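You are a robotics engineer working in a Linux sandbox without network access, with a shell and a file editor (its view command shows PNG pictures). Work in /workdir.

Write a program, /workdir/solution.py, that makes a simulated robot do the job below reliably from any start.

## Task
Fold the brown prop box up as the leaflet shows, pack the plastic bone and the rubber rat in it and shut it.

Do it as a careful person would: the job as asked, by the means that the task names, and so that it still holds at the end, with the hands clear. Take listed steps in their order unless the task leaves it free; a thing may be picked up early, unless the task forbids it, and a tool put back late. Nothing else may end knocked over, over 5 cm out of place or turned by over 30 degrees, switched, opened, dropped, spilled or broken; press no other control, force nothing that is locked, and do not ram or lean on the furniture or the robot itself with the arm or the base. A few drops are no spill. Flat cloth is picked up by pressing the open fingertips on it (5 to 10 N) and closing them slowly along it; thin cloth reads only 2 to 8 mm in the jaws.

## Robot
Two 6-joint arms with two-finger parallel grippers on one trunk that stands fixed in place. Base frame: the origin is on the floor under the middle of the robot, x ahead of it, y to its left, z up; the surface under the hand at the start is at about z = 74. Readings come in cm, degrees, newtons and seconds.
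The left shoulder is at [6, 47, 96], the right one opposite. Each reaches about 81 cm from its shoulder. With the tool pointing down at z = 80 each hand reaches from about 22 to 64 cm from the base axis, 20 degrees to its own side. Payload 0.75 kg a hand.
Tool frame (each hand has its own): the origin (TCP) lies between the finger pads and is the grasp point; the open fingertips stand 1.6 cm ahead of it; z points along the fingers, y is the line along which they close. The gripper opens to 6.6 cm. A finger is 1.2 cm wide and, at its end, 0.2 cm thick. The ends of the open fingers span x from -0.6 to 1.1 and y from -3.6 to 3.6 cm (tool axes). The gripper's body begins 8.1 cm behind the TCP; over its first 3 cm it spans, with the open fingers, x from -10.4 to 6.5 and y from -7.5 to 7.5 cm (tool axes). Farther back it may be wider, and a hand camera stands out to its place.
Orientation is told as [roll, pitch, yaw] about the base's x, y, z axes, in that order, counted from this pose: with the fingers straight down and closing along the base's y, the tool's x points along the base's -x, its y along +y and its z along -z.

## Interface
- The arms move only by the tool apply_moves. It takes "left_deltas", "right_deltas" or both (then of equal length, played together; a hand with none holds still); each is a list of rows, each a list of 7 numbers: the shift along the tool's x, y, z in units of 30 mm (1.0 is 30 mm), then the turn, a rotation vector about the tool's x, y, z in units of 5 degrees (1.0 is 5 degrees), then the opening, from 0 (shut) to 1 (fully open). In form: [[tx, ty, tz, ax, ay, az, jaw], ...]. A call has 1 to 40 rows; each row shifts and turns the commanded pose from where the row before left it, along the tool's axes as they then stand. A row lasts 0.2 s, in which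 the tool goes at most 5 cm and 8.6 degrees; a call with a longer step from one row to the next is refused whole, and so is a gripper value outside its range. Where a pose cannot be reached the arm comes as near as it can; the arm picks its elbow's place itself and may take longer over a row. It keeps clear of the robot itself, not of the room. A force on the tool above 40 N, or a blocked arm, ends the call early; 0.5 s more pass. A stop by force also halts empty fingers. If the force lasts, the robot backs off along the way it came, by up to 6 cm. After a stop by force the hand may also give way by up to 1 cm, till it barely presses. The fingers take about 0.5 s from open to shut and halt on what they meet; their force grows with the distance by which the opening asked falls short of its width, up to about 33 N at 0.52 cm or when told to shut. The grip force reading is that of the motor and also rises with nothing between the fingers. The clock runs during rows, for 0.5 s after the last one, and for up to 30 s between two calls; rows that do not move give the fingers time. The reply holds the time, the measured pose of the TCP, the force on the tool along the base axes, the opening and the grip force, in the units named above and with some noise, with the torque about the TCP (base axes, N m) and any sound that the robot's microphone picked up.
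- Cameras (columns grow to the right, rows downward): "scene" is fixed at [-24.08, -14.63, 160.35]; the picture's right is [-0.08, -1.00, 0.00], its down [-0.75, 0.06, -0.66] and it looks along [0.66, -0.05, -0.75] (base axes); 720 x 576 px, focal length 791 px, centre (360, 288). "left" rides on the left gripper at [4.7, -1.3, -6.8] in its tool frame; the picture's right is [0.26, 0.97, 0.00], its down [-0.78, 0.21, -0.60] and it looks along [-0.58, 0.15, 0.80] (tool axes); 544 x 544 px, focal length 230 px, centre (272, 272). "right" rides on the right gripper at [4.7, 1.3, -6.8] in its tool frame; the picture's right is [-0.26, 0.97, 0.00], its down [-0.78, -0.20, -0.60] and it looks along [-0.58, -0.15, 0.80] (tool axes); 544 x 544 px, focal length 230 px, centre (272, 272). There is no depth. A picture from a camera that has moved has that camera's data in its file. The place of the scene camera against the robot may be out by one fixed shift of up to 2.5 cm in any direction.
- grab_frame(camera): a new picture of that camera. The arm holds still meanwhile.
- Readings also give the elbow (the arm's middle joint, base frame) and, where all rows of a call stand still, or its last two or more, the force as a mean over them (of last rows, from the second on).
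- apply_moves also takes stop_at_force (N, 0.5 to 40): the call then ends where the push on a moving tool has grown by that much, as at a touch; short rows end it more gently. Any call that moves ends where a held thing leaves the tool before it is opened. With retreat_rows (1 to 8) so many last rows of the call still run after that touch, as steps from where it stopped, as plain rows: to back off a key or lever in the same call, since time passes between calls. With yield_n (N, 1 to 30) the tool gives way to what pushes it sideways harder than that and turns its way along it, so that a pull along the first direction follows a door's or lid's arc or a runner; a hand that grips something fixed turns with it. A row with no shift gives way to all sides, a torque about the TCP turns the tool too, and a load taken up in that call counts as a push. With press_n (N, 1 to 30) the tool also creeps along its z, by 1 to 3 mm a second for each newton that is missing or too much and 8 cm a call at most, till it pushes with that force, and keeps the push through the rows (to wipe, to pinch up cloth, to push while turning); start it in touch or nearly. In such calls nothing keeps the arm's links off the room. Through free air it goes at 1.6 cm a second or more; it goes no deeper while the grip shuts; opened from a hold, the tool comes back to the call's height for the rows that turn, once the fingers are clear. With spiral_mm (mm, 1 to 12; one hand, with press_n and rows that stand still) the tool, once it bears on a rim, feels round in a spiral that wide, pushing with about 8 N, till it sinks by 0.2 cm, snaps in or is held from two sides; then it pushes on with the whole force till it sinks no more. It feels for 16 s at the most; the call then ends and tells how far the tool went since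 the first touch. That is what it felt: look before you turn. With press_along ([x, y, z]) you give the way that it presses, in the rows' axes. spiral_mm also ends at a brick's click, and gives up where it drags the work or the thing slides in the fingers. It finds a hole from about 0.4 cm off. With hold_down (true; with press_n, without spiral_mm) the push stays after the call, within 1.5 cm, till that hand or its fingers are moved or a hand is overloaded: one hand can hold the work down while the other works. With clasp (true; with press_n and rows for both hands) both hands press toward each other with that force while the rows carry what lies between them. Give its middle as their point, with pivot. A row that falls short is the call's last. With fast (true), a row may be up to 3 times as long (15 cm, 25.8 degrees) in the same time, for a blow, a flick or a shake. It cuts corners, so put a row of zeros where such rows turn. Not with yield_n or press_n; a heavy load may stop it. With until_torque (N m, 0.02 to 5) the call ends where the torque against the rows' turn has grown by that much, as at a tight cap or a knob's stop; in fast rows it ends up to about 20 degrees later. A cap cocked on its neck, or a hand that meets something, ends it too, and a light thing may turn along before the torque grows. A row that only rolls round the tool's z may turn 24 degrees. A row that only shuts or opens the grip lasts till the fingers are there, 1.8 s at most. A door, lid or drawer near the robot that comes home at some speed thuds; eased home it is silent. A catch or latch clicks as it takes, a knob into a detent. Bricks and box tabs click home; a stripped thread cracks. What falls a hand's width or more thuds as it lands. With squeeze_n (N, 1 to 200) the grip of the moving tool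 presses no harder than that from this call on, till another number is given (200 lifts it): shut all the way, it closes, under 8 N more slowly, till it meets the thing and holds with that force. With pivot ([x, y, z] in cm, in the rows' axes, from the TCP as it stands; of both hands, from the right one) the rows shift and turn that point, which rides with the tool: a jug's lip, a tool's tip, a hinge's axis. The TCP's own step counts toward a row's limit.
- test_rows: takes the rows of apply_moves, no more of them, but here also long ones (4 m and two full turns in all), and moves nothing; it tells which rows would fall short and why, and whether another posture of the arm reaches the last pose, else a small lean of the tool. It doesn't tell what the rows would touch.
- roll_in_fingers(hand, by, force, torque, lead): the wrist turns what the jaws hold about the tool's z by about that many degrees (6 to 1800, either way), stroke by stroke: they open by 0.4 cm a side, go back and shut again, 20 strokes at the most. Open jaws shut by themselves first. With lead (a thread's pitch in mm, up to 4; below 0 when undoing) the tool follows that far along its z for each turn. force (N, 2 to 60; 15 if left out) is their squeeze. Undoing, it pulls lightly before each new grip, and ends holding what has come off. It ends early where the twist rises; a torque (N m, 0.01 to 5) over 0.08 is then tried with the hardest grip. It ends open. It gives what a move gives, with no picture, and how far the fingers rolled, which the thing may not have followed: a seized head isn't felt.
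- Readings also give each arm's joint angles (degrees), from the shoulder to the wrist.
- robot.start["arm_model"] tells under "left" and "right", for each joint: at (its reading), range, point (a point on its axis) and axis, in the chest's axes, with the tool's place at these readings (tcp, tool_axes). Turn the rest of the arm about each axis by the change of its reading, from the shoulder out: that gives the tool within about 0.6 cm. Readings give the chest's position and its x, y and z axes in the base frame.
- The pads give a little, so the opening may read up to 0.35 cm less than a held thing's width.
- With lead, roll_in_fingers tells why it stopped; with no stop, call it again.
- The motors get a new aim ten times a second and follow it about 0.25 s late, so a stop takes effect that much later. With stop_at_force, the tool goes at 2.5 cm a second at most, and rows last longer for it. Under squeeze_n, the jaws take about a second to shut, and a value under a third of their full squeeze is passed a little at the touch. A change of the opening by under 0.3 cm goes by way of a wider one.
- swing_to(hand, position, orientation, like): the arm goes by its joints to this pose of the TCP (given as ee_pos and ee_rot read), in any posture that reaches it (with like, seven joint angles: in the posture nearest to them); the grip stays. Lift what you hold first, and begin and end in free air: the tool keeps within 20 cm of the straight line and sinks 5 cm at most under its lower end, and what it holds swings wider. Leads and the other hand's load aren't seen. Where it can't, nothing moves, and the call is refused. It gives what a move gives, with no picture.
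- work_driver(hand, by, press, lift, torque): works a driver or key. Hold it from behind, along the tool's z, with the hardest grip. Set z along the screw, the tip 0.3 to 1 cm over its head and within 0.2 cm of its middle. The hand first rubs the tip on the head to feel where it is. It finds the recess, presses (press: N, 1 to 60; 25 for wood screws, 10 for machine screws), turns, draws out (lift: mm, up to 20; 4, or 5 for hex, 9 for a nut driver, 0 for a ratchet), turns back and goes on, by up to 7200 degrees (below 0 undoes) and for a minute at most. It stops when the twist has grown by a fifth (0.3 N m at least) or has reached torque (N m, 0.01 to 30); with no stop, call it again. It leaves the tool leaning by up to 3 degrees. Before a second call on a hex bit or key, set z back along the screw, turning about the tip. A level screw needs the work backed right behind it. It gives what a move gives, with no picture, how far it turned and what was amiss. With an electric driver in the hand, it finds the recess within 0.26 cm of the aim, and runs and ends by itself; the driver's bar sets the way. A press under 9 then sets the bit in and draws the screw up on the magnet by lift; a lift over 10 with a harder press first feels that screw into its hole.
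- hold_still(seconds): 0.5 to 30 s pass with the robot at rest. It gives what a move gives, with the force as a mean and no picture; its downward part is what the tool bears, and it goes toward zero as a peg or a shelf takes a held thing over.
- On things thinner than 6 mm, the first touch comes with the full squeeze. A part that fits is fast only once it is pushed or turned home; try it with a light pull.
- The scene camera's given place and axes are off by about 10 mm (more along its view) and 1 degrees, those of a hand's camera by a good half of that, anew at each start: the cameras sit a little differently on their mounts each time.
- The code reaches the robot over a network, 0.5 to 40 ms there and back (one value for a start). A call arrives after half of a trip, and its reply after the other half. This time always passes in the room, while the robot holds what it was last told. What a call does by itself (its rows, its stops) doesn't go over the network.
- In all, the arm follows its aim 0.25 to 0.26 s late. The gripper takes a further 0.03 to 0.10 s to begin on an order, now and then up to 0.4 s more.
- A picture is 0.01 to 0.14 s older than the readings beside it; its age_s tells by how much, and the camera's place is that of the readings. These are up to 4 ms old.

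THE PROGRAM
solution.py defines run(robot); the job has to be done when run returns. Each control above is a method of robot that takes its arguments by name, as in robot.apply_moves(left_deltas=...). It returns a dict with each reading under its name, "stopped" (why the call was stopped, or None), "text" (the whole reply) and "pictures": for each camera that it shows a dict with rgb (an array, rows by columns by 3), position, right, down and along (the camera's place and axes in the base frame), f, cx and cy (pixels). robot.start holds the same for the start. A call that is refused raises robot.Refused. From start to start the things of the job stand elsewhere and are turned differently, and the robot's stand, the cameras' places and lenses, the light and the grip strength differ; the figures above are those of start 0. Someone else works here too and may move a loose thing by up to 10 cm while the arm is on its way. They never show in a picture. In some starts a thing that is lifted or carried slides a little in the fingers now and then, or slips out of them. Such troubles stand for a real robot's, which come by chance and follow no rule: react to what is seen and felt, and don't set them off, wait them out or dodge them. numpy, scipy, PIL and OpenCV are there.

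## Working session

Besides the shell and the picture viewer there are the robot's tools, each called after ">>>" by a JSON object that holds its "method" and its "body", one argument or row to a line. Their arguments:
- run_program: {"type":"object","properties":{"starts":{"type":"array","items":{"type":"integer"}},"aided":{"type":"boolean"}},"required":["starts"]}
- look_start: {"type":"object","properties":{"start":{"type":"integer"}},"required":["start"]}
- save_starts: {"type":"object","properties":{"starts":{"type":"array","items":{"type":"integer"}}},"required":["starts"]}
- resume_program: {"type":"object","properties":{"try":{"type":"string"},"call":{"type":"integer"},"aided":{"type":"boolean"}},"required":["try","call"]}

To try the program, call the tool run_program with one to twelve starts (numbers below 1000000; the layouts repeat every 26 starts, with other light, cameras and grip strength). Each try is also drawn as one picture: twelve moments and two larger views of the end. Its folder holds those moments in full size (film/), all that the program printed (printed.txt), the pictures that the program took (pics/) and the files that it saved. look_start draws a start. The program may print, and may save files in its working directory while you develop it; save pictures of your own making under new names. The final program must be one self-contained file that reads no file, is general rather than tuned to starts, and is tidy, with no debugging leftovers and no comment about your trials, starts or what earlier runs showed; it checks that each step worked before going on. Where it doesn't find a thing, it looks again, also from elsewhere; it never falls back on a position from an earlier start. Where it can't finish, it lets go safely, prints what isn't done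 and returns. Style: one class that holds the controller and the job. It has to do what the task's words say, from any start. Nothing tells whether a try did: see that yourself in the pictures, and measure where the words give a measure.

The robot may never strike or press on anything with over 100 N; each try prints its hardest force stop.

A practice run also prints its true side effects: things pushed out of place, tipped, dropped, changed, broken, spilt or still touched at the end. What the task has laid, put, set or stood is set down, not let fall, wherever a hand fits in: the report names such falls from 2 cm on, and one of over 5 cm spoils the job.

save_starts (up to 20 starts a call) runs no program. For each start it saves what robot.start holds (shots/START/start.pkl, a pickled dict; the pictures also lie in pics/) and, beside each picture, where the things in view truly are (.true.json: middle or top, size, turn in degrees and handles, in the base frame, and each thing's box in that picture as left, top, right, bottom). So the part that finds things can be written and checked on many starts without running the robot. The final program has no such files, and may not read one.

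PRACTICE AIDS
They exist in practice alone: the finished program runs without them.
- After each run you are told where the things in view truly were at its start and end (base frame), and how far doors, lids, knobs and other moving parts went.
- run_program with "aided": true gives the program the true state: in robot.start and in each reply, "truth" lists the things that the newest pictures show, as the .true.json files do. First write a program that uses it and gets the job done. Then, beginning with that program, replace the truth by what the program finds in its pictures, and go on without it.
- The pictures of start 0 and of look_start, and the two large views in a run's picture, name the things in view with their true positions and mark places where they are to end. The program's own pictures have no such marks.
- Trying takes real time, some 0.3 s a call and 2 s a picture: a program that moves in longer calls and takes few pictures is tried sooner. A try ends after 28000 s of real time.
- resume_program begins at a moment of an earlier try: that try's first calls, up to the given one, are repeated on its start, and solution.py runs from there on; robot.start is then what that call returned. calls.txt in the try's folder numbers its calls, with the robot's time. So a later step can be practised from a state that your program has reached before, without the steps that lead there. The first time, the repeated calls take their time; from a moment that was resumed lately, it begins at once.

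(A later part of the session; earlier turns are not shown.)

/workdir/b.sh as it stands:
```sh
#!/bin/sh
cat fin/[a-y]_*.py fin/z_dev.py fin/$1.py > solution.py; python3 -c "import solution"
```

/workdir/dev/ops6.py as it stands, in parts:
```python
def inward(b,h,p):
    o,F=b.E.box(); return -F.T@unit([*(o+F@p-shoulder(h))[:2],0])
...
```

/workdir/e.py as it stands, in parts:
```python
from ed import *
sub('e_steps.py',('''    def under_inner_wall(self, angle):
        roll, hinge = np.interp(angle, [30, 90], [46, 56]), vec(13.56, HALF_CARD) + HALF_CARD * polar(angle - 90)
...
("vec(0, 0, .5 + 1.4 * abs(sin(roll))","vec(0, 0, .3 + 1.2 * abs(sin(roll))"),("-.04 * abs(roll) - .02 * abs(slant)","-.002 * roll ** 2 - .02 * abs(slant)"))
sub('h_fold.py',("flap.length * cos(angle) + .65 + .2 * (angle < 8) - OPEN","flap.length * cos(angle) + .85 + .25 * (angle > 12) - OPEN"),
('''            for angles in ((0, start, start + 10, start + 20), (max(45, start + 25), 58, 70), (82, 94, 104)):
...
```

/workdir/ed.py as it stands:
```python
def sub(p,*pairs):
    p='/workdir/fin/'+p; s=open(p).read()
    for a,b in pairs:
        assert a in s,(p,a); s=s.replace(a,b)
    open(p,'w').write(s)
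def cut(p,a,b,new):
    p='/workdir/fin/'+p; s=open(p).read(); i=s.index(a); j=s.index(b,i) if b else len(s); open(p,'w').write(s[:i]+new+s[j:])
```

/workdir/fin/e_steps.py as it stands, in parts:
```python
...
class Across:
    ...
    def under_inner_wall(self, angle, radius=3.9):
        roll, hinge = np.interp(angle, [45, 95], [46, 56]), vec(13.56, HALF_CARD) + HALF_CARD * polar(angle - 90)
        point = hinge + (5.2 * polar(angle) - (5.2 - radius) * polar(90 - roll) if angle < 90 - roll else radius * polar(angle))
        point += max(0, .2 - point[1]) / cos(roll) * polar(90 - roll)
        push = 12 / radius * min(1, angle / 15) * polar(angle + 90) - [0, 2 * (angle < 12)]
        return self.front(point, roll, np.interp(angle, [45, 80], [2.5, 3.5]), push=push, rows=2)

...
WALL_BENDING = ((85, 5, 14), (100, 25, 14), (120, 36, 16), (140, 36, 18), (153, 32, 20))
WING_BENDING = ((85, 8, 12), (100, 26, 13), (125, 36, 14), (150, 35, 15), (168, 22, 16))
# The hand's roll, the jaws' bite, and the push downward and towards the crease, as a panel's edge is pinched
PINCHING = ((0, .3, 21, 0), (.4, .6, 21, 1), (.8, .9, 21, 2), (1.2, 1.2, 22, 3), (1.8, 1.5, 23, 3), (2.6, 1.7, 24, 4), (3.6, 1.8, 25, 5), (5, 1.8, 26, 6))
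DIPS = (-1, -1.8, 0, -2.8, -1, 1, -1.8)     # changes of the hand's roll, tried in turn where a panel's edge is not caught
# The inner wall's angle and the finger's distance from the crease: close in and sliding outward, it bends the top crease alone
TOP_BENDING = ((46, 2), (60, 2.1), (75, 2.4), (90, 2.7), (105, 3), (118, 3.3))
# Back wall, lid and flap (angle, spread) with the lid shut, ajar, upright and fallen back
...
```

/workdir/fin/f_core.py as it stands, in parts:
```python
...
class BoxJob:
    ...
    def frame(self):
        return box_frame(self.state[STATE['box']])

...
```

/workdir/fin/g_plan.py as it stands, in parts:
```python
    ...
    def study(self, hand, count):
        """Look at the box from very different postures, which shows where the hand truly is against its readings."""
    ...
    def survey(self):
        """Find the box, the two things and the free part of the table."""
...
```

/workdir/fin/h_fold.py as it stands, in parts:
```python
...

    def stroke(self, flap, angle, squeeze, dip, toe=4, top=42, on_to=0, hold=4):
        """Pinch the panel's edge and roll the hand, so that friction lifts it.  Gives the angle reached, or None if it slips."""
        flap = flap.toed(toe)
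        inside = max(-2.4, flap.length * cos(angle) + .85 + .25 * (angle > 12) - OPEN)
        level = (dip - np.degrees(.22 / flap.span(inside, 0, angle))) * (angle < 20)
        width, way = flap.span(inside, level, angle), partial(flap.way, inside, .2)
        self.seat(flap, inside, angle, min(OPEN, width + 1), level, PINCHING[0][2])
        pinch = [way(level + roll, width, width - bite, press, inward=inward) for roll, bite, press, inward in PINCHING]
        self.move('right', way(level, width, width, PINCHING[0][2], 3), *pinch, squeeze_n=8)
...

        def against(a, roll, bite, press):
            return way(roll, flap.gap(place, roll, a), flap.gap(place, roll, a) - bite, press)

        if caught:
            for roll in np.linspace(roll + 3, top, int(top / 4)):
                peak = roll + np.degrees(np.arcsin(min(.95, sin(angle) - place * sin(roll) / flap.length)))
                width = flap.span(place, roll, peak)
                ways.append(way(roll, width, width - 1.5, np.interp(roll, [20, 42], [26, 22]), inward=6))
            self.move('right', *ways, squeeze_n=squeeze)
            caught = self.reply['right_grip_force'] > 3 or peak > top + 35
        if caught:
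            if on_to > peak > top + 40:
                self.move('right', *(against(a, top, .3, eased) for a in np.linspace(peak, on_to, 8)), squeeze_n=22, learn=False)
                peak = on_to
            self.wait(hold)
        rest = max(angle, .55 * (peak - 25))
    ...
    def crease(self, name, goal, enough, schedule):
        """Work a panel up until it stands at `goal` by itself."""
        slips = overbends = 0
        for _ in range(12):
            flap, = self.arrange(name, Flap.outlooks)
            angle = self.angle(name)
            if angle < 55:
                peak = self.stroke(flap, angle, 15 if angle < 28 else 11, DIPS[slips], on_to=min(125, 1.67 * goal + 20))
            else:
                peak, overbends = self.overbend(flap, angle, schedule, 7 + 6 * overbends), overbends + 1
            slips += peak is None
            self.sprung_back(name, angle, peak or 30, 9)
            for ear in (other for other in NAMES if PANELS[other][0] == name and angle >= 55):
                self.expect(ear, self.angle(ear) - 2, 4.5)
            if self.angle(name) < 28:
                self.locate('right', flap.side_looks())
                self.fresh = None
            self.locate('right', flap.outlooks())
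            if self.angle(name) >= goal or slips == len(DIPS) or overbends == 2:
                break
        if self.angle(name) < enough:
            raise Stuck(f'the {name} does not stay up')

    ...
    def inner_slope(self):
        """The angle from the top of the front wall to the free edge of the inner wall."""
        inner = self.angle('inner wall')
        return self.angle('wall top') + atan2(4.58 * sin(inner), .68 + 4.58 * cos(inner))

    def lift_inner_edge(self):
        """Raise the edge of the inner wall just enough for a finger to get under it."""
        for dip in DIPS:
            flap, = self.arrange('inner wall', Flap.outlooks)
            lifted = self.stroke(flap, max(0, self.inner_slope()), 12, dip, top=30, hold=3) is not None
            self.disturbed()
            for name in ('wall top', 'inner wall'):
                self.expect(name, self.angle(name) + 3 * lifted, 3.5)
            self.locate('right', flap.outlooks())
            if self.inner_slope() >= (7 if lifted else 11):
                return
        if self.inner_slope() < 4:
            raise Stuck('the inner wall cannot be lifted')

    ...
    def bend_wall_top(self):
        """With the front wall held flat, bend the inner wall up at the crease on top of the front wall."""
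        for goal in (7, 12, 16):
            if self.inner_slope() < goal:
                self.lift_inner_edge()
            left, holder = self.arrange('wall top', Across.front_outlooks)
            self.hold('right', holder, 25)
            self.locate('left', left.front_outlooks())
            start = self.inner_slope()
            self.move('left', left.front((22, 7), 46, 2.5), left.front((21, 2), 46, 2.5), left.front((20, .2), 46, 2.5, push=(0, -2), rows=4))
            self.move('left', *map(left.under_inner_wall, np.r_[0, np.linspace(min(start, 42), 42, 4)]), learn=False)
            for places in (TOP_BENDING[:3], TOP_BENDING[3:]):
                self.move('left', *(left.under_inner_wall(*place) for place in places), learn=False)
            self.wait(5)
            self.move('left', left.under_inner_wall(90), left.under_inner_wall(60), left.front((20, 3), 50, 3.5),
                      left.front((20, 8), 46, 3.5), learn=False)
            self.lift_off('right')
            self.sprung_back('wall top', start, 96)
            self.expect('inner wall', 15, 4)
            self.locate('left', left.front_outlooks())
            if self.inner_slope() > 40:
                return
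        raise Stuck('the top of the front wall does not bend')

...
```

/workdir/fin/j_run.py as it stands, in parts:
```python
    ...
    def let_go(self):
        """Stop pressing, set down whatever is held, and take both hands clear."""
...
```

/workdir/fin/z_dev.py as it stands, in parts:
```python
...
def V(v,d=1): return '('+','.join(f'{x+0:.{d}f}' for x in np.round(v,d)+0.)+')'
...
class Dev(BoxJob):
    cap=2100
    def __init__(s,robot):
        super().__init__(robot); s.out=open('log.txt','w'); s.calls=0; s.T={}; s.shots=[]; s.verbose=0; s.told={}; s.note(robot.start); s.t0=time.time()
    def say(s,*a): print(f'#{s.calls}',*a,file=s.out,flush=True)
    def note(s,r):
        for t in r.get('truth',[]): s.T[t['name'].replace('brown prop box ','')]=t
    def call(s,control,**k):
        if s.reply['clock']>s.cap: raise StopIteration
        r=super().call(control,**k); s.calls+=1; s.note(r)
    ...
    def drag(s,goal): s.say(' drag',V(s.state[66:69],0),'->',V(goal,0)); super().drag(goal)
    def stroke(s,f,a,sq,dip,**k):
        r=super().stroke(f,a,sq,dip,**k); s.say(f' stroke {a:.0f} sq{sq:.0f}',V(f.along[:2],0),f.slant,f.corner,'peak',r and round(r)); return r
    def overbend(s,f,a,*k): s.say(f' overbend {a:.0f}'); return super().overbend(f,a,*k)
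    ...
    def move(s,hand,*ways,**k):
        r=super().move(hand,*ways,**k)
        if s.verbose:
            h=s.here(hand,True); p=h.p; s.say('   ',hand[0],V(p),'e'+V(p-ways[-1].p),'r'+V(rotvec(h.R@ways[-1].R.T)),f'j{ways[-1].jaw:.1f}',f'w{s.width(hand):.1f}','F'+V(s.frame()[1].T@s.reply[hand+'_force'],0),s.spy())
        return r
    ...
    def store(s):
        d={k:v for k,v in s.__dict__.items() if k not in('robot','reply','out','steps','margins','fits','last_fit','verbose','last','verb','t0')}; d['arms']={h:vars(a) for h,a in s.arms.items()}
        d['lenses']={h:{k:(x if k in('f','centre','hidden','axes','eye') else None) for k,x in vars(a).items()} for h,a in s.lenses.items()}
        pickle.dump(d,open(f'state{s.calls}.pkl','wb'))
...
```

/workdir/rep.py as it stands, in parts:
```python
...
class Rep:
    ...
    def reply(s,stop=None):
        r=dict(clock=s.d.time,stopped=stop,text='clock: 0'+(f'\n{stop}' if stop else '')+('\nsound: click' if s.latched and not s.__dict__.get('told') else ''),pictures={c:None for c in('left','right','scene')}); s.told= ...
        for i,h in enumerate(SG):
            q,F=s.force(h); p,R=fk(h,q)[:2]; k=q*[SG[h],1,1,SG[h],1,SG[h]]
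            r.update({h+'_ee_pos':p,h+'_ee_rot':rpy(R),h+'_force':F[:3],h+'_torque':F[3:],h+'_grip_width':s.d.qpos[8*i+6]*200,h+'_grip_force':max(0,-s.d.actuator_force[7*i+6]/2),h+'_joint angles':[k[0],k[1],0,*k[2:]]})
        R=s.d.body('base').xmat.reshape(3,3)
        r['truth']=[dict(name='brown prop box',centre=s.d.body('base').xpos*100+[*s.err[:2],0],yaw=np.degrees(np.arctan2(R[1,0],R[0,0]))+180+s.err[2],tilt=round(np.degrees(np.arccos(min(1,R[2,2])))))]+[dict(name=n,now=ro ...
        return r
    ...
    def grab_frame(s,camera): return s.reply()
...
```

```bash
cd /workdir; python3 - <<'E'
from ed import *
sub('h_fold.py',
("""            for places in (TOP_BENDING[:3], TOP_BENDING[3:]):
                self.move('left', *(left.under_inner_wall(*place) for place in places), learn=False)
""","""            self.move('left', *(replace(left.under_inner_wall(*TOP_BENDING[0]), rows=rows) for rows in (4, 2)), learn=False)
            for places in (TOP_BENDING[1:3], TOP_BENDING[3:]):
                self.move('left', *(left.under_inner_wall(*place) for place in places), learn=False)
"""),
("def stroke(self, flap, angle, squeeze, dip, toe=4, top=42, on_to=0, hold=4):","def stroke(self, flap, angle, squeeze, dip, toe, top=42, on_to=0, hold=4):"),
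("[26, 22]), inward=6))","[26, 22]), inward=self.inward(angle)))"),
("peak = self.stroke(flap, angle, 15 if angle < 28 else 11, DIPS[slips], on_to","peak = self.stroke(flap, angle, *PINCHES[slips], on_to"),
("slips == len(DIPS)","slips == len(PINCHES)"),
("for dip in DIPS:","for pinch in PINCHES:"),
("max(0, self.inner_slope()), 12, dip, top=30","max(0, self.inner_slope()), *pinch, top=30"),
)
sub('e_steps.py',
("((0, .3, 21, 0), (.4, .6, 21, 1), (.8, .9, 21, 2), (1.2, 1.2, 22, 3), (1.8, 1.5, 23, 3), (2.6, 1.7, 24, 4), (3.6, 1.8, 25, 5), (5, 1.8, 26, 6))",
 "((0, .3, 21, 0), (.4, .6, 21, .5), (.8, .9, 21, 1), (1.2, 1.2, 22, 1.5),\n            (1.8, 1.5, 23, 1.5), (2.6, 1.7, 24, 2), (3.6, 1.8, 25, 2.5), (5, 1.8, 26, 3))"),
("DIPS = (-1, -1.8, 0, -2.8, -1, 1, -1.8)     # changes of the hand's roll, tried in turn where a panel's edge is not caught",
 "# The squeeze, the hand's first roll and its toe-in, tried in turn where a panel's edge is not caught\nPINCHES = ((9, -1, 4), (8, -1.8, 2), (9, 0, 4), (12, -1, 2), (7, -1, 8), (9, -2.8, 4), (15, 1, 2))"),
("((46, 2), (60, 2.1), (75, 2.4), (90, 2.7), (105, 3), (118, 3.3))","((46, 2), (60, 2.2), (75, 2.5), (90, 2.8), (105, 3.15), (118, 3.5))"))
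sub('z_dev.py',
("""    def stroke(s,f,a,sq,dip,**k):
        r=super().stroke(f,a,sq,dip,**k); s.say(f' stroke {a:.0f} sq{sq:.0f}',V(f.along[:2],0),f.slant,f.corner,'peak',r and round(r)); return r""",
"""    def inward(s,a): return 3
    def stroke(s,f,a,sq,*more,**k):
        b=s.T.get('brown prop box'); r=super().stroke(f,a,sq,*more,**k); o=''
        if b:
            s.note(s.robot.grab_frame(camera='scene')); s.calls+=1; o='slid%.1f'%((np.subtract(s.T['brown prop box']['centre'],b['centre']))@s.frame()[1]@f.out)
        s.say(f' stroke {a:.0f} sq{sq:.0f}',V(f.along[:2],0),f.slant,f.corner,'peak',r and round(r),o); return r"""),
("cap=2100","cap=2700"))
E
cat > fin/x3.py <<'E'
def run(robot):
    s=Dev(robot); s.verb={}; s.last=99; s.survey(); s.study('right',7); s.store(); n=int(os.getcwd().split('start')[-1])
    if n%2: s.inward=lambda a:3*(a<12)
    def top():
        s.verbose=2; s.bend_wall_top()
    def wing():
        s.verbose=0; s.crease('left lid wing',90,84,WING_BENDING)
    s.cap=760
    for i,w in enumerate((lambda:s.crease('left side',60,50,WALL_BENDING),top,wing)):
        s.say('==',i,f't={s.reply["clock"]:.0f}')
        try: w()
        except Stuck as e: s.say('STUCK',e); s.let_go()
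        except StopIteration: break
E
./b.sh x3
```

```text
(no output)
```

>>> {"method": "run_program", "body": {
  "starts": [36,40,23,29,48,51,31,9,62,66,4,13],
  "aided": true
}}

```text
start 36: the program ran to its end; ended at 518 s after 268 calls; force stops 1, the hardest at 46 N; side effects: none; picture: runs/078_start36/film.png
truly, at the start (base frame, cm): brown prop box middle [49.2, -22.3, 74.1], turned 155.0 degrees; plastic bone middle [37.7, 6.2, 75.2], turned 26.0 degrees; brown prop box inside top [49.1, -22.4, 74.3], turned 155.0 degrees; rubber rat middle [52.8, 6.9, 75.3], turned -127.0 degrees; brown prop box back wall middle [44.5, -32.4, 74.1], turned to -0.0 degrees (shut 90.0, open 0.0); brown prop box right back ear middle [34.9, -27.8, 74.1], turned to 0.0 degrees (shut 90.0, open 0.0); brown prop box right side middle [39.6, -17.8, 74.1], turned to 0.0 degrees (shut 90.0, open 0.0); brown prop box left back ear middle [54.1, -36.8, 74.1], turned to 0.0 degrees (shut 90.0, open 0.0); brown prop box left side middle [58.8, -26.8, 74.1], turned to 0.0 degrees (shut 90.0, open 0.0); brown prop box lid middle [40.0, -42.0, 74.1], turned to 0.0 degrees (shut 90.0, open 0.0); brown prop box front wall middle [53.9, -12.2, 74.1], turned to -0.0 degrees (shut 90.0, open 0.0); brown prop box right lid wing middle [31.1, -38.2, 74.1], turned to 0.0 degrees (shut 90.0, open 0.0); brown prop box right front ear middle [44.4, -7.6, 74.1], turned to -0.0 degrees (shut 90.0, open 0.0); brown prop box wall top middle [55.1, -9.7, 74.1], turned to -0.0 degrees (shut 90.0, open 0.0); brown prop box left lid wing middle [48.5, -46.3, 74.1], turned to 0.0 degrees (shut 90.0, open 0.0); brown prop box left front ear middle [63.6, -16.6, 74.1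], turned to -0.0 degrees (shut 90.0, open 0.0)
truly, at the end (base frame, cm): brown prop box middle [39.5, -26.1, 74.2], turned -166.0 degrees; plastic bone middle [61.6, -20.0, 75.2], turned 0.0 degrees; brown prop box inside top [39.6, -26.3, 74.3], turned -166.0 degrees; rubber rat middle [52.8, 6.9, 75.3], turned -127.0 degrees; brown prop box left lid wing middle [52.1, -45.7, 76.0], turned to 98.7 degrees (shut 90.0, open 0.0); brown prop box left back ear middle [50.9, -34.7, 76.5], turned to 0.1 degrees (shut 90.0, open 0.0); brown prop box lid middle [44.9, -47.2, 74.1], turned to 0.0 degrees (shut 90.0, open 0.0); brown prop box lid flap middle [47.4, -57.0, 74.2], turned to 0.3 degrees (shut 90.0, open 0.0); brown prop box back wall middle [42.3, -36.9, 74.2], turned to -0.0 degrees (shut 90.0, open 0.0); brown prop box right lid wing middle [35.6, -49.9, 74.2], turned to 0.7 degrees (shut 90.0, open 0.0); brown prop box left side middle [48.2, -23.9, 76.5], turned to 70.3 degrees (shut 90.0, open 0.0); brown prop box right back ear middle [32.0, -39.5, 74.2], turned to 0.4 degrees (shut 90.0, open 0.0); brown prop box right side middle [29.2, -28.7, 74.2], turned to 0.3 degrees (shut 90.0, open 0.0); brown prop box left front ear middle [45.4, -13.0, 76.5], turned to -0.0 degrees (shut 90.0, open 0.0); brown prop box front wall middle [36.8, -15.3, 74.1], turned to 0.0 degrees (shut 90.0, open 0.0); spider head middle [62.9, -83.5, 77.9], turned -90.0 degrees
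truly, parts that move: brown prop box back wall turns from 90 (shut) to 0 (open) degrees: -0 at the start, -0.3 to 0.9 on the way, -0 at the end; brown prop box right back ear turns from 90 (shut) to 0 (open) degrees: 0 at the start, 0 to 0.8 on the way, 0.4 at the end; brown prop box right side turns from 90 (shut) to 0 (open) degrees: 0 at the start, 0 to 0.4 on the way, 0.3 at the end; brown prop box left back ear turns from 90 (shut) to 0 (open) degrees: 0 at the start, 0 to 0.1 on the way, 0.1 at the end; brown prop box left side turns from 90 (shut) to 0 (open) degrees: 0 at the start, 0 to 123.2 on the way, 70.3 at the end; brown prop box lid turns from 90 (shut) to 0 (open) degrees: 0 at the start, -0.2 to 0.3 on the way, 0 at the end; brown prop box front wall turns from 90 (shut) to 0 (open) degrees: -0 at the start, -0.3 to 0.5 on the way, 0 at the end; brown prop box right lid wing turns from 90 (shut) to 0 (open) degrees: 0 at the start, 0 to 0.7 on the way, 0.7 at the end

start 40: the program ran to its end; ended at 558 s after 255 calls; force stops 3, the hardest at 50 N; side effects: none; picture: runs/078_start40/film.png
truly, at the start (base frame, cm): brown prop box middle [35.6, -13.0, 74.1], turned 145.0 degrees; plastic bone middle [27.5, 12.4, 75.2], turned -134.0 degrees; brown prop box inside top [35.5, -13.2, 74.3], turned 145.0 degrees; rubber rat middle [53.4, 9.4, 75.3], turned 68.0 degrees; brown prop box right side middle [26.9, -6.9, 74.1], turned to 0.0 degrees (shut 90.0, open 0.0); brown prop box back wall middle [29.2, -22.1, 74.1], turned to -0.0 degrees (shut 90.0, open 0.0); brown prop box right back ear middle [20.5, -16.0, 74.1], turned to 0.0 degrees (shut 90.0, open 0.0); brown prop box left side middle [44.3, -19.1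, 74.1], turned to 0.0 degrees (shut 90.0, open 0.0); brown prop box front wall middle [42.0, -3.9, 74.1], turned to -0.0 degrees (shut 90.0, open 0.0); brown prop box left back ear middle [37.9, -28.2, 74.1], turned to 0.0 degrees (shut 90.0, open 0.0); brown prop box right front ear middle [33.3, 2.3, 74.1], turned to -0.0 degrees (shut 90.0, open 0.0); brown prop box wall top middle [43.6, -1.6, 74.1], turned to -0.0 degrees (shut 90.0, open 0.0); brown prop box left front ear middle [50.7, -9.9, 74.1], turned to -0.0 degrees (shut 90.0, open 0.0); brown prop box inner wall middle [45.1, 0.6, 74.1], turned to 0.0 degrees (shut 90.0, open 0.0); brown prop box lid middle [23.1, -30.8, 74.1], turned to 0.0 degrees (shut 90.0, open 0.0); brown prop box right lid wing middle [15.0, -25.6, 74.1], turned to 0.0 degrees (shut 90.0, open 0.0)
truly, at the end (base frame, cm): brown prop box middle [30.6, -25.5, 74.2], turned 177.0 degrees; plastic bone middle [27.5, 12.4, 75.2], turned -134.0 degrees; brown prop box inside top [30.6, -25.6, 74.3], turned 177.0 degrees; rubber rat middle [53.4, 9.4, 75.3], turned 68.0 degrees; brown prop box left lid wing middle [36.9, -47.9, 76.0], turned to 93.3 degrees (shut 90.0, open 0.0); brown prop box lid middle [29.3, -47.2, 74.1], turned to 0.0 degrees (shut 90.0, open 0.0); brown prop box left back ear middle [39.0, -37.1, 76.4], turned to 0.1 degrees (shut 90.0, open 0.0); brown prop box lid flap middle [28.7, -57.3, 74.2], turned to 0.4 degrees (shut 90.0, open 0.0); brown prop box back wall middle [30.0, -36.6, 74.2], turned to -0.0 degrees (shut 90.0, open 0.0); brown prop box right lid wing middle [19.7, -46.9, 74.2], turned to 0.3 degrees (shut 90.0, open 0.0); brown prop box left side middle [39.7, -26.0, 76.4], turned to 67.6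 degrees (shut 90.0, open 0.0); brown prop box right back ear middle [19.4, -35.9, 74.2], turned to 0.2 degrees (shut 90.0, open 0.0); spider head middle [47.9, -78.5, 77.9], turned -90.0 degrees; brown prop box right side middle [20.0, -24.8, 74.2], turned to 0.4 degrees (shut 90.0, open 0.0); brown prop box left front ear middle [40.4, -14.8, 76.4], turned to 0.0 degrees (shut 90.0, open 0.0); brown prop box front wall middle [31.3, -14.4, 74.1], turned to 0.0 degrees (shut 90.0, open 0.0)
truly, parts that move: brown prop box right side turns from 90 (shut) to 0 (open) degrees: 0 at the start, 0 to 0.5 on the way, 0.4 at the end; brown prop box back wall turns from 90 (shut) to 0 (open) degrees: -0 at the start, -0.5 to 0.2 on the way, -0 at the end; brown prop box right back ear turns from 90 (shut) to 0 (open) degrees: 0 at the start, 0 to 0.2 on the way, 0.2 at the end; brown prop box left side turns from 90 (shut) to 0 (open) degrees: 0 at the start, 0 to 119.4 on the way, 67.6 at the end; brown prop box front wall turns from 90 (shut) to 0 (open) degrees: -0 at the start, -0.6 to 0.2 on the way, 0 at the end; brown prop box left back ear turns from 90 (shut) to 0 (open) degrees: 0 at the start, 0 to 0.1 on the way, 0.1 at the end; brown prop box right front ear turns from 90 (shut) to 0 (open) degrees: -0 at the start, -0 to 0.3 on the way, 0.2 at the end; brown prop box wall top turns from 90 (shut) to 0 (open) degrees: -0 at the start, -0 to 110.2 on the way, 62.3 at the end

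start 23: the program ran to its end; ended at 601 s after 286 calls; force stops 1, the hardest at 40 N; side effects: none; picture: runs/078_start23/film.png
truly, at the start (base frame, cm): brown prop box middle [48.2, -10.2, 74.1], turned 178.0 degrees; plastic bone middle [47.1, 19.0, 75.2], turned -141.0 degrees; brown prop box inside top [48.2, -10.4, 74.3], turned 178.0 degrees; rubber rat middle [69.1, 20.7, 75.3], turned 20.0 degrees; brown prop box right side middle [37.6, -9.8, 74.1], turned to 0.0 degrees (shut 90.0, open 0.0); brown prop box right back ear middle [37.1, -20.8, 74.1], turned to 0.0 degrees (shut 90.0, open 0.0); brown prop box right front ear middle [38.1, 1.5, 74.1], turned to -0.0 degrees (shut 90.0, open 0.0); brown prop box back wall middle [47.7, -21.3, 74.1], turned to -0.0 degrees (shut 90.0, open 0.0); brown prop box right lid wing middle [37.6, -31.8, 74.1], turned to 0.0 degrees (shut 90.0, open 0.0); brown prop box front wall middle [48.6, 0.9, 74.1], turned to -0.0 degrees (shut 90.0, open 0.0); brown prop box lid middle [47.2, -31.9, 74.1], turned to 0.0 degrees (shut 90.0, open 0.0); brown prop box wall top middle [48.8, 3.7, 74.1], turned to -0.0 degrees (shut 90.0, open 0.0); brown prop box inner wall middle [48.9, 6.4, 74.1], turned to 0.0 degrees (shut 90.0, open 0.0); brown prop box left side middle [58.8, -10.7, 74.1], turned to 0.0 degrees (shut 90.0, open 0.0); brown prop box left back ear middle [58.3, -21.7, 74.1], turned to 0.0 degrees (shut 90.0, open 0.0); brown prop box left front ear middle [59.2, 0.5, 74.1], turned to -0.0 degrees (shut 90.0, open 0.0)
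truly, at the end (base frame, cm): brown prop box middle [37.2, -9.9, 74.2], turned -173.0 degrees; plastic bone middle [47.1, 19.0, 75.2], turned -141.0 degrees; brown prop box inside top [37.2, -10.0, 74.3], turned -173.0 degrees; rubber rat middle [69.1, 20.7, 75.3], turned 20.0 degrees; brown prop box left lid wing middle [47.2, -30.9, 76.0], turned to 98.8 degrees (shut 90.0, open 0.0); brown prop box lid middle [39.8, -31.4, 74.1], turned to 0.0 degrees (shut 90.0, open 0.0); brown prop box left back ear middle [47.7, -19.7, 76.4], turned to -0.8 degrees (shut 90.0, open 0.0); brown prop box lid flap middle [41.0, -41.5, 74.2], turned to 0.3 degrees (shut 90.0, open 0.0); brown prop box back wall middle [38.6, -20.9, 74.2], turned to -0.0 degrees (shut 90.0, open 0.0); brown prop box right lid wing middle [30.3, -32.9, 74.2], turned to 0.5 degrees (shut 90.0, open 0.0); brown prop box left side middle [46.3, -8.8, 76.4], turned to 66.0 degrees (shut 90.0, open 0.0); brown prop box right back ear middle [28.0, -22.1, 74.2], turned to 0.2 degrees (shut 90.0, open 0.0); leaflet middle [77.2, -16.0, 87.3], turned -85.0 degrees; brown prop box right side middle [26.7, -11.1, 74.2], turned to 0.5 degrees (shut 90.0, open 0.0); brown prop box left front ear middle [45.0, 2.4, 76.4], turned to -0.8 degrees (shut 90.0, open 0.0); brown prop box inner wall middle [35.4, 4.9, 77.0], turned to 11.3 degrees (shut 90.0, open 0.0)
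truly, parts that move: brown prop box right side turns from 90 (shut) to 0 (open) degrees: 0 at the start, 0 to 0.6 on the way, 0.5 at the end; brown prop box right back ear turns from 90 (shut) to 0 (open) degrees: 0 at the start, 0 to 0.9 on the way, 0.2 at the end; brown prop box right front ear turns from 90 (shut) to 0 (open) degrees: -0 at the start, -0 to 0.3 on the way, 0.2 at the end; brown prop box back wall turns from 90 (shut) to 0 (open) degrees: -0 at the start, -0.3 to 0.9 on the way, -0 at the end; brown prop box right lid wing turns from 90 (shut) to 0 (open) degrees: 0 at the start, 0 to 0.5 on the way, 0.5 at the end; brown prop box front wall turns from 90 (shut) to 0 (open) degrees: -0 at the start, -0.6 to 0.2 on the way, 0.1 at the end; brown prop box lid turns from 90 (shut) to 0 (open) degrees: 0 at the start, -0.2 to 0.1 on the way, 0 at the end; brown prop box wall top turns from 90 (shut) to 0 (open) degrees: -0 at the start, -0 to 103.2 on the way, 56.7 at the end

start 29: the program ran to its end; ended at 575 s after 293 calls; force stops 1, the hardest at 40 N; side effects: none; picture: runs/078_start29/film.png
truly, at the start (base frame, cm): brown prop box middle [39.6, -5.0, 74.1], turned -152.0 degrees; plastic bone middle [38.1, 21.3, 75.2], turned -166.0 degrees; brown prop box inside top [39.7, -5.1, 74.3], turned -152.0 degrees; rubber rat middle [64.3, 22.2, 75.3], turned 94.0 degrees; brown prop box inner wall middle [31.8, 9.8, 74.1], turned to 0.0 degrees (shut 90.0, open 0.0); brown prop box left front ear middle [43.7, 9.9, 74.1], turned to -0.0 degrees (shut 90.0, open 0.0); brown prop box wall top middle [33.1, 7.3, 74.1], turned to -0.0 degrees (shut 90.0, open 0.0); brown prop box front wall middle [34.4, 4.9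, 74.1], turned to -0.0 degrees (shut 90.0, open 0.0); brown prop box right side middle [30.2, -9.9, 74.1], turned to 0.0 degrees (shut 90.0, open 0.0); brown prop box right front ear middle [25.0, 0.0, 74.1], turned to -0.0 degrees (shut 90.0, open 0.0); brown prop box right back ear middle [35.4, -19.7, 74.1], turned to 0.0 degrees (shut 90.0, open 0.0); brown prop box back wall middle [44.8, -14.8, 74.1], turned to -0.0 degrees (shut 90.0, open 0.0); brown prop box left side middle [49.0, 0.0, 74.1], turned to 0.0 degrees (shut 90.0, open 0.0); brown prop box right lid wing middle [41.4, -29.0, 74.1], turned to 0.0 degrees (shut 90.0, open 0.0); brown prop box left back ear middle [54.1, -9.8, 74.1], turned to 0.0 degrees (shut 90.0, open 0.0); brown prop box lid middle [49.7, -24.2, 74.1], turned to 0.0 degrees (shut 90.0, open 0.0)
truly, at the end (base frame, cm): brown prop box middle [39.1, -9.8, 74.1], turned -166.0 degrees; plastic bone middle [44.4, 21.8, 75.2], turned 121.0 degrees; brown prop box inside top [39.2, -10.0, 74.3], turned -166.0 degrees; rubber rat middle [64.3, 22.2, 75.3], turned 94.0 degrees; brown prop box right lid wing middle [35.0, -33.5, 74.2], turned to 0.5 degrees (shut 90.0, open 0.0); brown prop box lid flap middle [46.6, -40.8, 74.2], turned to 0.2 degrees (shut 90.0, open 0.0); brown prop box lid middle [44.2, -30.9, 74.1], turned to -0.0 degrees (shut 90.0, open 0.0); brown prop box inner wall middle [35.6, 4.8, 76.9], turned to 16.6 degrees (shut 90.0, open 0.0); brown prop box right back ear middle [31.4, -23.1, 74.2], turned to 0.3 degrees (shut 90.0, open 0.0); brown prop box wall top middle [35.9, 3.6, 74.4], turned to 49.2 degrees (shut 90.0, open 0.0); brown prop box back wall middle [41.7, -20.6, 74.1], turned to 0.0 degrees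 (shut 90.0, open 0.0); brown prop box right front ear middle [26.2, -1.4, 74.2], turned to 0.2 degrees (shut 90.0, open 0.0); brown prop box left lid wing middle [53.6, -29.0, 74.2], turned to 0.5 degrees (shut 90.0, open 0.0); brown prop box front wall middle [36.5, 1.0, 74.2], turned to 0.1 degrees (shut 90.0, open 0.0); brown prop box left front ear middle [45.4, 3.3, 76.4], turned to -0.1 degrees (shut 90.0, open 0.0); brown prop box left back ear middle [50.6, -18.4, 76.4], turned to 0.2 degrees (shut 90.0, open 0.0)
truly, parts that move: brown prop box inner wall turns from 90 (shut) to 0 (open) degrees: 0 at the start, 0 to 37.7 on the way, 16.6 at the end; brown prop box left front ear turns from 90 (shut) to 0 (open) degrees: -0 at the start, -0.1 to 0.3 on the way, -0.1 at the end; brown prop box wall top turns from 90 (shut) to 0 (open) degrees: -0 at the start, -0.1 to 90.2 on the way, 49.2 at the end; brown prop box front wall turns from 90 (shut) to 0 (open) degrees: -0 at the start, -0.4 to 0.5 on the way, 0.1 at the end; brown prop box right side turns from 90 (shut) to 0 (open) degrees: 0 at the start, 0 to 0.5 on the way, 0.4 at the end; brown prop box right front ear turns from 90 (shut) to 0 (open) degrees: -0 at the start, -0 to 0.3 on the way, 0.2 at the end; brown prop box right back ear turns from 90 (shut) to 0 (open) degrees: 0 at the start, 0 to 0.3 on the way, 0.3 at the end; brown prop box back wall turns from 90 (shut) to 0 (open) degrees: -0 at the start, -0.2 to 0.2 on the way, 0 at the end

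start 48: the program ran to its end; ended at 534 s after 268 calls; force stops 0; side effects: none; picture: runs/078_start48/film.png
truly, at the start (base frame, cm): brown prop box middle [36.4, -10.3, 74.1], turned 166.0 degrees; plastic bone middle [29.1, 18.3, 75.2], turned -31.0 degrees; brown prop box inside top [36.4, -10.5, 74.3], turned 166.0 degrees; rubber rat middle [47.4, 17.1, 75.3], turned 17.0 degrees; brown prop box inner wall middle [40.6, 5.8, 74.1], turned to 0.0 degrees (shut 90.0, open 0.0); brown prop box right side middle [26.1, -7.6, 74.1], turned to 0.0 degrees (shut 90.0, open 0.0); brown prop box wall top middle [39.9, 3.2, 74.1], turned to -0.0 degrees (shut 90.0, open 0.0); brown prop box right back ear middle [23.4, -18.4, 74.1], turned to 0.0 degrees (shut 90.0, open 0.0); brown prop box right front ear middle [29.0, 3.2, 74.1], turned to -0.0 degrees (shut 90.0, open 0.0); brown prop box front wall middle [39.2, 0.5, 74.1], turned to -0.0 degrees (shut 90.0, open 0.0); brown prop box back wall middle [33.6, -21.1, 74.1], turned to -0.0 degrees (shut 90.0, open 0.0); brown prop box left side middle [46.7, -13.0, 74.1], turned to 0.0 degrees (shut 90.0, open 0.0); brown prop box left front ear middle [49.5, -2.1, 74.1], turned to -0.0 degrees (shut 90.0, open 0.0); brown prop box right lid wing middle [21.6, -29.3, 74.1], turned to 0.0 degrees (shut 90.0, open 0.0); brown prop box left back ear middle [43.9, -23.7, 74.1], turned to 0.0 degrees (shut 90.0, open 0.0); brown prop box lid middle [31.0, -31.3, 74.1], turned to 0.0 degrees (shut 90.0, open 0.0)
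truly, at the end (base frame, cm): brown prop box middle [36.7, -11.2, 74.2], turned -162.0 degrees; plastic bone middle [29.1, 18.3, 75.2], turned -31.0 degrees; brown prop box inside top [36.8, -11.4, 74.3], turned -162.0 degrees; rubber rat middle [47.4, 17.1, 75.3], turned 17.0 degrees; brown prop box right lid wing middle [34.3, -35.2, 74.2], turned to 0.7 degrees (shut 90.0, open 0.0); brown prop box lid flap middle [46.5, -41.6, 74.2], turned to 0.2 degrees (shut 90.0, open 0.0); brown prop box lid middle [43.4, -31.9, 74.1], turned to 0.0 degrees (shut 90.0, open 0.0); brown prop box right back ear middle [30.0, -25.0, 74.2], turned to 0.2 degrees (shut 90.0, open 0.0); brown prop box inner wall middle [32.2, 3.0, 77.0], turned to 10.5 degrees (shut 90.0, open 0.0); brown prop box wall top middle [32.5, 1.9, 74.5], turned to 55.7 degrees (shut 90.0, open 0.0); brown prop box back wall middle [40.1, -21.8, 74.2], turned to -0.0 degrees (shut 90.0, open 0.0); brown prop box right front ear middle [23.2, -3.8, 74.2], turned to 0.2 degrees (shut 90.0, open 0.0); brown prop box front wall middle [33.3, -0.6, 74.2], turned to 0.2 degrees (shut 90.0, open 0.0); brown prop box left lid wing middle [52.6, -29.3, 74.2], turned to 1.3 degrees (shut 90.0, open 0.0); brown prop box left front ear middle [42.0, 2.3, 76.4], turned to 0.0 degrees (shut 90.0, open 0.0); brown prop box right side middle [26.6, -14.5, 74.2], turned to 0.4 degrees (shut 90.0, open 0.0)
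truly, parts that move: brown prop box inner wall turns from 90 (shut) to 0 (open) degrees: 0 at the start, 0 to 24 on the way, 10.5 at the end; brown prop box right side turns from 90 (shut) to 0 (open) degrees: 0 at the start, 0 to 0.4 on the way, 0.4 at the end; brown prop box wall top turns from 90 (shut) to 0 (open) degrees: -0 at the start, -0 to 99.5 on the way, 55.7 at the end; brown prop box right back ear turns from 90 (shut) to 0 (open) degrees: 0 at the start, 0 to 0.3 on the way, 0.2 at the end; brown prop box right front ear turns from 90 (shut) to 0 (open) degrees: -0 at the start, -0 to 0.2 on the way, 0.2 at the end; brown prop box front wall turns from 90 (shut) to 0 (open) degrees: -0 at the start, -0.6 to 0.5 on the way, 0.2 at the end; brown prop box back wall turns from 90 (shut) to 0 (open) degrees: -0 at the start, -0.5 to 0.2 on the way, -0 at the end; brown prop box left side turns from 90 (shut) to 0 (open) degrees: 0 at the start, 0 to 118.4 on the way, 67.1 at the end

start 51: the program ran to its end; ended at 475 s after 219 calls; force stops 0; side effects: none; picture: runs/078_start51/film.png
truly, at the start (base frame, cm): brown prop box middle [44.2, -6.5, 74.1], turned 179.0 degrees; plastic bone middle [34.6, 13.5, 75.2], turned -138.0 degrees; brown prop box inside top [44.2, -6.6, 74.3], turned 179.0 degrees; rubber rat middle [63.7, 10.3, 75.3], turned -69.0 degrees; brown prop box inner wall middle [44.6, 10.2, 74.1], turned to 0.0 degrees (shut 90.0, open 0.0); brown prop box wall top middle [44.6, 7.4, 74.1], turned to -0.0 degrees (shut 90.0, open 0.0); brown prop box right front ear middle [33.9, 5.0, 74.1], turned to -0.0 degrees (shut 90.0, open 0.0); brown prop box front wall middle [44.5, 4.7, 74.1], turned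 to -0.0 degrees (shut 90.0, open 0.0); brown prop box right back ear middle [33.4, -17.3, 74.1], turned to 0.0 degrees (shut 90.0, open 0.0); brown prop box right side middle [33.6, -6.2, 74.1], turned to 0.0 degrees (shut 90.0, open 0.0); brown prop box back wall middle [44.0, -17.6, 74.1], turned to -0.0 degrees (shut 90.0, open 0.0); brown prop box right lid wing middle [34.1, -28.3, 74.1], turned to 0.0 degrees (shut 90.0, open 0.0); brown prop box left front ear middle [55.1, 4.5, 74.1], turned to -0.0 degrees (shut 90.0, open 0.0); brown prop box lid middle [43.7, -28.2, 74.1], turned to 0.0 degrees (shut 90.0, open 0.0); brown prop box left back ear middle [54.6, -17.8, 74.1], turned to 0.0 degrees (shut 90.0, open 0.0); brown prop box left side middle [54.8, -6.7, 74.1], turned to 0.0 degrees (shut 90.0, open 0.0)
truly, at the end (base frame, cm): brown prop box middle [36.3, -21.5, 74.2], turned 179.0 degrees; plastic bone middle [47.7, 11.8, 75.2], turned -60.0 degrees; brown prop box inside top [36.3, -21.6, 74.3], turned 179.0 degrees; rubber rat middle [63.7, 10.3, 75.3], turned -69.0 degrees; brown prop box left lid wing middle [43.4, -43.6, 76.0], turned to 99.0 degrees (shut 90.0, open 0.0); brown prop box lid middle [36.0, -43.2, 74.1], turned to 0.0 degrees (shut 90.0, open 0.0); brown prop box left back ear middle [45.2, -32.7, 76.4], turned to 0.1 degrees (shut 90.0, open 0.0); brown prop box lid flap middle [35.9, -53.3, 74.2], turned to 0.3 degrees (shut 90.0, open 0.0); brown prop box back wall middle [36.1, -32.6, 74.2], turned to -0.0 degrees (shut 90.0, open 0.0); brown prop box right lid wing middle [26.4, -43.4, 74.2], turned to 0.6 degrees (shut 90.0, open 0.0); brown prop box left side middle [45.4, -21.6, 76.4], turned to 66.9 degrees (shut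 90.0, open 0.0); brown prop box right back ear middle [25.5, -32.4, 74.2], turned to 0.1 degrees (shut 90.0, open 0.0); brown prop box right side middle [25.7, -21.3, 74.2], turned to 0.3 degrees (shut 90.0, open 0.0); brown prop box left front ear middle [45.5, -10.3, 76.4], turned to -0.0 degrees (shut 90.0, open 0.0); brown prop box front wall middle [36.4, -10.3, 74.1], turned to 0.0 degrees (shut 90.0, open 0.0); leaflet middle [79.0, -25.4, 87.3], turned -100.0 degrees
truly, parts that move: brown prop box inner wall turns from 90 (shut) to 0 (open) degrees: 0 at the start, 0 to 31.1 on the way, 14 at the end; brown prop box wall top turns from 90 (shut) to 0 (open) degrees: -0 at the start, -0 to 99.8 on the way, 55.9 at the end; brown prop box right front ear turns from 90 (shut) to 0 (open) degrees: -0 at the start, -0 to 0.2 on the way, 0.2 at the end; brown prop box front wall turns from 90 (shut) to 0 (open) degrees: -0 at the start, -0.4 to 0.3 on the way, 0 at the end; brown prop box right back ear turns from 90 (shut) to 0 (open) degrees: 0 at the start, 0 to 0.1 on the way, 0.1 at the end; brown prop box right side turns from 90 (shut) to 0 (open) degrees: 0 at the start, 0 to 0.3 on the way, 0.3 at the end; brown prop box back wall turns from 90 (shut) to 0 (open) degrees: -0 at the start, -0.8 to 0.2 on the way, -0 at the end; brown prop box right lid wing turns from 90 (shut) to 0 (open) degrees: 0 at the start, 0 to 0.6 on the way, 0.6 at the end

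start 31: the program ran to its end; ended at 487 s after 232 calls; force stops 1, the hardest at 40 N; side effects: none; picture: runs/078_start31/film.png
truly, at the start (base frame, cm): brown prop box middle [38.4, -9.1, 74.1], turned 166.0 degrees; plastic bone middle [41.1, 16.5, 75.2], turned 2.0 degrees; brown prop box inside top [38.3, -9.2, 74.3], turned 166.0 degrees; rubber rat middle [59.1, 7.3, 75.3], turned 78.0 degrees; brown prop box inner wall middle [42.4, 7.1, 74.1], turned to 0.0 degrees (shut 90.0, open 0.0); brown prop box wall top middle [41.7, 4.5, 74.1], turned to -0.0 degrees (shut 90.0, open 0.0); brown prop box right front ear middle [30.8, 4.4, 74.1], turned to -0.0 degrees (shut 90.0, open 0.0); brown prop box front wall middle [41.0, 1.7, 74.1], turned to -0.0 degrees (shut 90.0, open 0.0); brown prop box left front ear middle [51.3, -0.7, 74.1], turned to -0.0 degrees (shut 90.0, open 0.0); brown prop box back wall middle [35.7, -19.9, 74.1], turned to -0.0 degrees (shut 90.0, open 0.0); brown prop box right back ear middle [25.4, -17.3, 74.1], turned to 0.0 degrees (shut 90.0, open 0.0); brown prop box right side middle [28.0, -6.5, 74.1], turned to 0.0 degrees (shut 90.0, open 0.0); brown prop box lid middle [33.1, -30.1, 74.1], turned to 0.0 degrees (shut 90.0, open 0.0); brown prop box right lid wing middle [23.7, -28.1, 74.1], turned to 0.0 degrees (shut 90.0, open 0.0); brown prop box left back ear middle [46.0, -22.3, 74.1], turned to 0.0 degrees (shut 90.0, open 0.0); brown prop box left side middle [48.7, -11.6, 74.1], turned to 0.0 degrees (shut 90.0, open 0.0)
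truly, at the end (base frame, cm): brown prop box middle [35.2, -11.3, 74.2], turned -179.0 degrees; plastic bone middle [41.1, 16.5, 75.2], turned 2.0 degrees; brown prop box inside top [35.2, -11.4, 74.3], turned -179.0 degrees; rubber rat middle [59.1, 7.3, 75.3], turned 78.0 degrees; brown prop box left lid wing middle [43.3, -33.1, 76.0], turned to 93.8 degrees (shut 90.0, open 0.0); brown prop box left back ear middle [44.7, -22.1, 76.4], turned to 0.0 degrees (shut 90.0, open 0.0); brown prop box lid middle [35.7, -33.0, 74.1], turned to 0.0 degrees (shut 90.0, open 0.0); brown prop box lid flap middle [36.0, -43.1, 74.2], turned to 0.3 degrees (shut 90.0, open 0.0); brown prop box back wall middle [35.5, -22.4, 74.2], turned to -0.1 degrees (shut 90.0, open 0.0); brown prop box right lid wing middle [26.1, -33.6, 74.2], turned to 0.7 degrees (shut 90.0, open 0.0); brown prop box left side middle [44.4, -11.1, 76.4], turned to 65.0 degrees (shut 90.0, open 0.0); brown prop box right back ear middle [24.9, -22.6, 74.2], turned to 0.2 degrees (shut 90.0, open 0.0); brown prop box right side middle [24.6, -11.5, 74.2], turned to 0.4 degrees (shut 90.0, open 0.0); brown prop box left front ear middle [44.1, 0.2, 76.4], turned to 0.0 degrees (shut 90.0, open 0.0); brown prop box inner wall middle [34.9, 3.8, 76.9], turned to 8.0 degrees (shut 90.0, open 0.0); brown prop box front wall middle [35.0, -0.2, 74.2], turned to 0.0 degrees (shut 90.0, open 0.0)
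truly, parts that move: brown prop box inner wall turns from 90 (shut) to 0 (open) degrees: 0 at the start, 0 to 20.6 on the way, 8 at the end; brown prop box wall top turns from 90 (shut) to 0 (open) degrees: -0 at the start, -0 to 100.4 on the way, 55.4 at the end; brown prop box right front ear turns from 90 (shut) to 0 (open) degrees: -0 at the start, -0 to 0.2 on the way, 0.2 at the end; brown prop box front wall turns from 90 (shut) to 0 (open) degrees: -0 at the start, -0.9 to 0.4 on the way, 0 at the end; brown prop box left front ear turns from 90 (shut) to 0 (open) degrees: -0 at the start, -0 to 0.1 on the way, 0 at the end; brown prop box back wall turns from 90 (shut) to 0 (open) degrees: -0 at the start, -1 to 0.9 on the way, -0.1 at the end; brown prop box right back ear turns from 90 (shut) to 0 (open) degrees: 0 at the start, 0 to 0.8 on the way, 0.2 at the end; brown prop box right side turns from 90 (shut) to 0 (open) degrees: 0 at the start, 0 to 0.5 on the way, 0.4 at the end

start 9: the program ran to its end; ended at 622 s after 287 calls; force stops 0; side effects: none; picture: runs/078_start9/film.png
truly, at the start (base frame, cm): brown prop box middle [44.4, -9.3, 74.1], turned -150.0 degrees; plastic bone middle [42.6, 21.9, 75.2], turned -133.0 degrees; brown prop box inside top [44.5, -9.5, 74.3], turned -150.0 degrees; rubber rat middle [55.4, 20.6, 75.3], turned -78.0 degrees; brown prop box inner wall middle [36.2, 5.2, 74.1], turned to 0.0 degrees (shut 90.0, open 0.0); brown prop box wall top middle [37.5, 2.8, 74.1], turned to -0.0 degrees (shut 90.0, open 0.0); brown prop box left front ear middle [48.1, 5.7, 74.1], turned to -0.0 degrees (shut 90.0, open 0.0); brown prop box front wall middle [38.9, 0.3, 74.1], turned to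 -0.0 degrees (shut 90.0, open 0.0); brown prop box right front ear middle [29.6, -4.8, 74.1], turned to -0.0 degrees (shut 90.0, open 0.0); brown prop box right side middle [35.2, -14.6, 74.1], turned to 0.0 degrees (shut 90.0, open 0.0); brown prop box left side middle [53.7, -4.1, 74.1], turned to 0.0 degrees (shut 90.0, open 0.0); brown prop box right back ear middle [40.7, -24.2, 74.1], turned to 0.0 degrees (shut 90.0, open 0.0); brown prop box back wall middle [49.9, -19.0, 74.1], turned to -0.0 degrees (shut 90.0, open 0.0)
truly, at the end (base frame, cm): brown prop box middle [31.8, -8.1, 74.2], turned -174.0 degrees; plastic bone middle [42.6, 21.9, 75.2], turned -133.0 degrees; brown prop box inside top [31.8, -8.3, 74.3], turned -174.0 degrees; rubber rat middle [55.4, 20.6, 75.3], turned -78.0 degrees; brown prop box left lid wing middle [41.8, -29.2, 76.0], turned to 92.5 degrees (shut 90.0, open 0.0); brown prop box left back ear middle [42.2, -18.1, 76.4], turned to -0.0 degrees (shut 90.0, open 0.0); brown prop box lid middle [34.2, -29.7, 74.1], turned to 0.0 degrees (shut 90.0, open 0.0); brown prop box lid flap middle [35.3, -39.8, 74.2], turned to 0.4 degrees (shut 90.0, open 0.0); brown prop box back wall middle [33.0, -19.2, 74.2], turned to -0.0 degrees (shut 90.0, open 0.0); brown prop box right lid wing middle [24.7, -31.1, 74.2], turned to 0.6 degrees (shut 90.0, open 0.0); brown prop box left side middle [40.9, -7.1, 76.4], turned to 65.4 degrees (shut 90.0, open 0.0); brown prop box right back ear middle [22.5, -20.3, 74.2], turned to 0.1 degrees (shut 90.0, open 0.0); brown prop box inner wall middle [30.2, 6.5, 77.0], turned to 15.9 degrees (shut 90.0, open 0.0); brown prop box right side middle [21.3, -9.3, 74.2], turned to 0.3 degrees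 (shut 90.0, open 0.0); brown prop box left front ear middle [39.7, 4.1, 76.4], turned to -0.3 degrees (shut 90.0, open 0.0); brown prop box wall top middle [30.3, 5.5, 74.4], turned to 54.3 degrees (shut 90.0, open 0.0)
truly, parts that move: brown prop box inner wall turns from 90 (shut) to 0 (open) degrees: 0 at the start, 0 to 34.2 on the way, 15.9 at the end; brown prop box wall top turns from 90 (shut) to 0 (open) degrees: -0 at the start, -0.1 to 97.4 on the way, 54.3 at the end; brown prop box left front ear turns from 90 (shut) to 0 (open) degrees: -0 at the start, -0.4 to -0 on the way, -0.3 at the end; brown prop box front wall turns from 90 (shut) to 0 (open) degrees: -0 at the start, -0.6 to 0.4 on the way, 0 at the end; brown prop box right front ear turns from 90 (shut) to 0 (open) degrees: -0 at the start, -0 to 0.4 on the way, 0.3 at the end; brown prop box right side turns from 90 (shut) to 0 (open) degrees: 0 at the start, 0 to 0.4 on the way, 0.3 at the end; brown prop box left side turns from 90 (shut) to 0 (open) degrees: 0 at the start, 0 to 131.3 on the way, 65.4 at the end; brown prop box right back ear turns from 90 (shut) to 0 (open) degrees: 0 at the start, 0 to 0.3 on the way, 0.1 at the end

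start 62: the program ran to its end; ended at 496 s after 247 calls; force stops 2, the hardest at 40 N; side effects: none; picture: runs/078_start62/film.png
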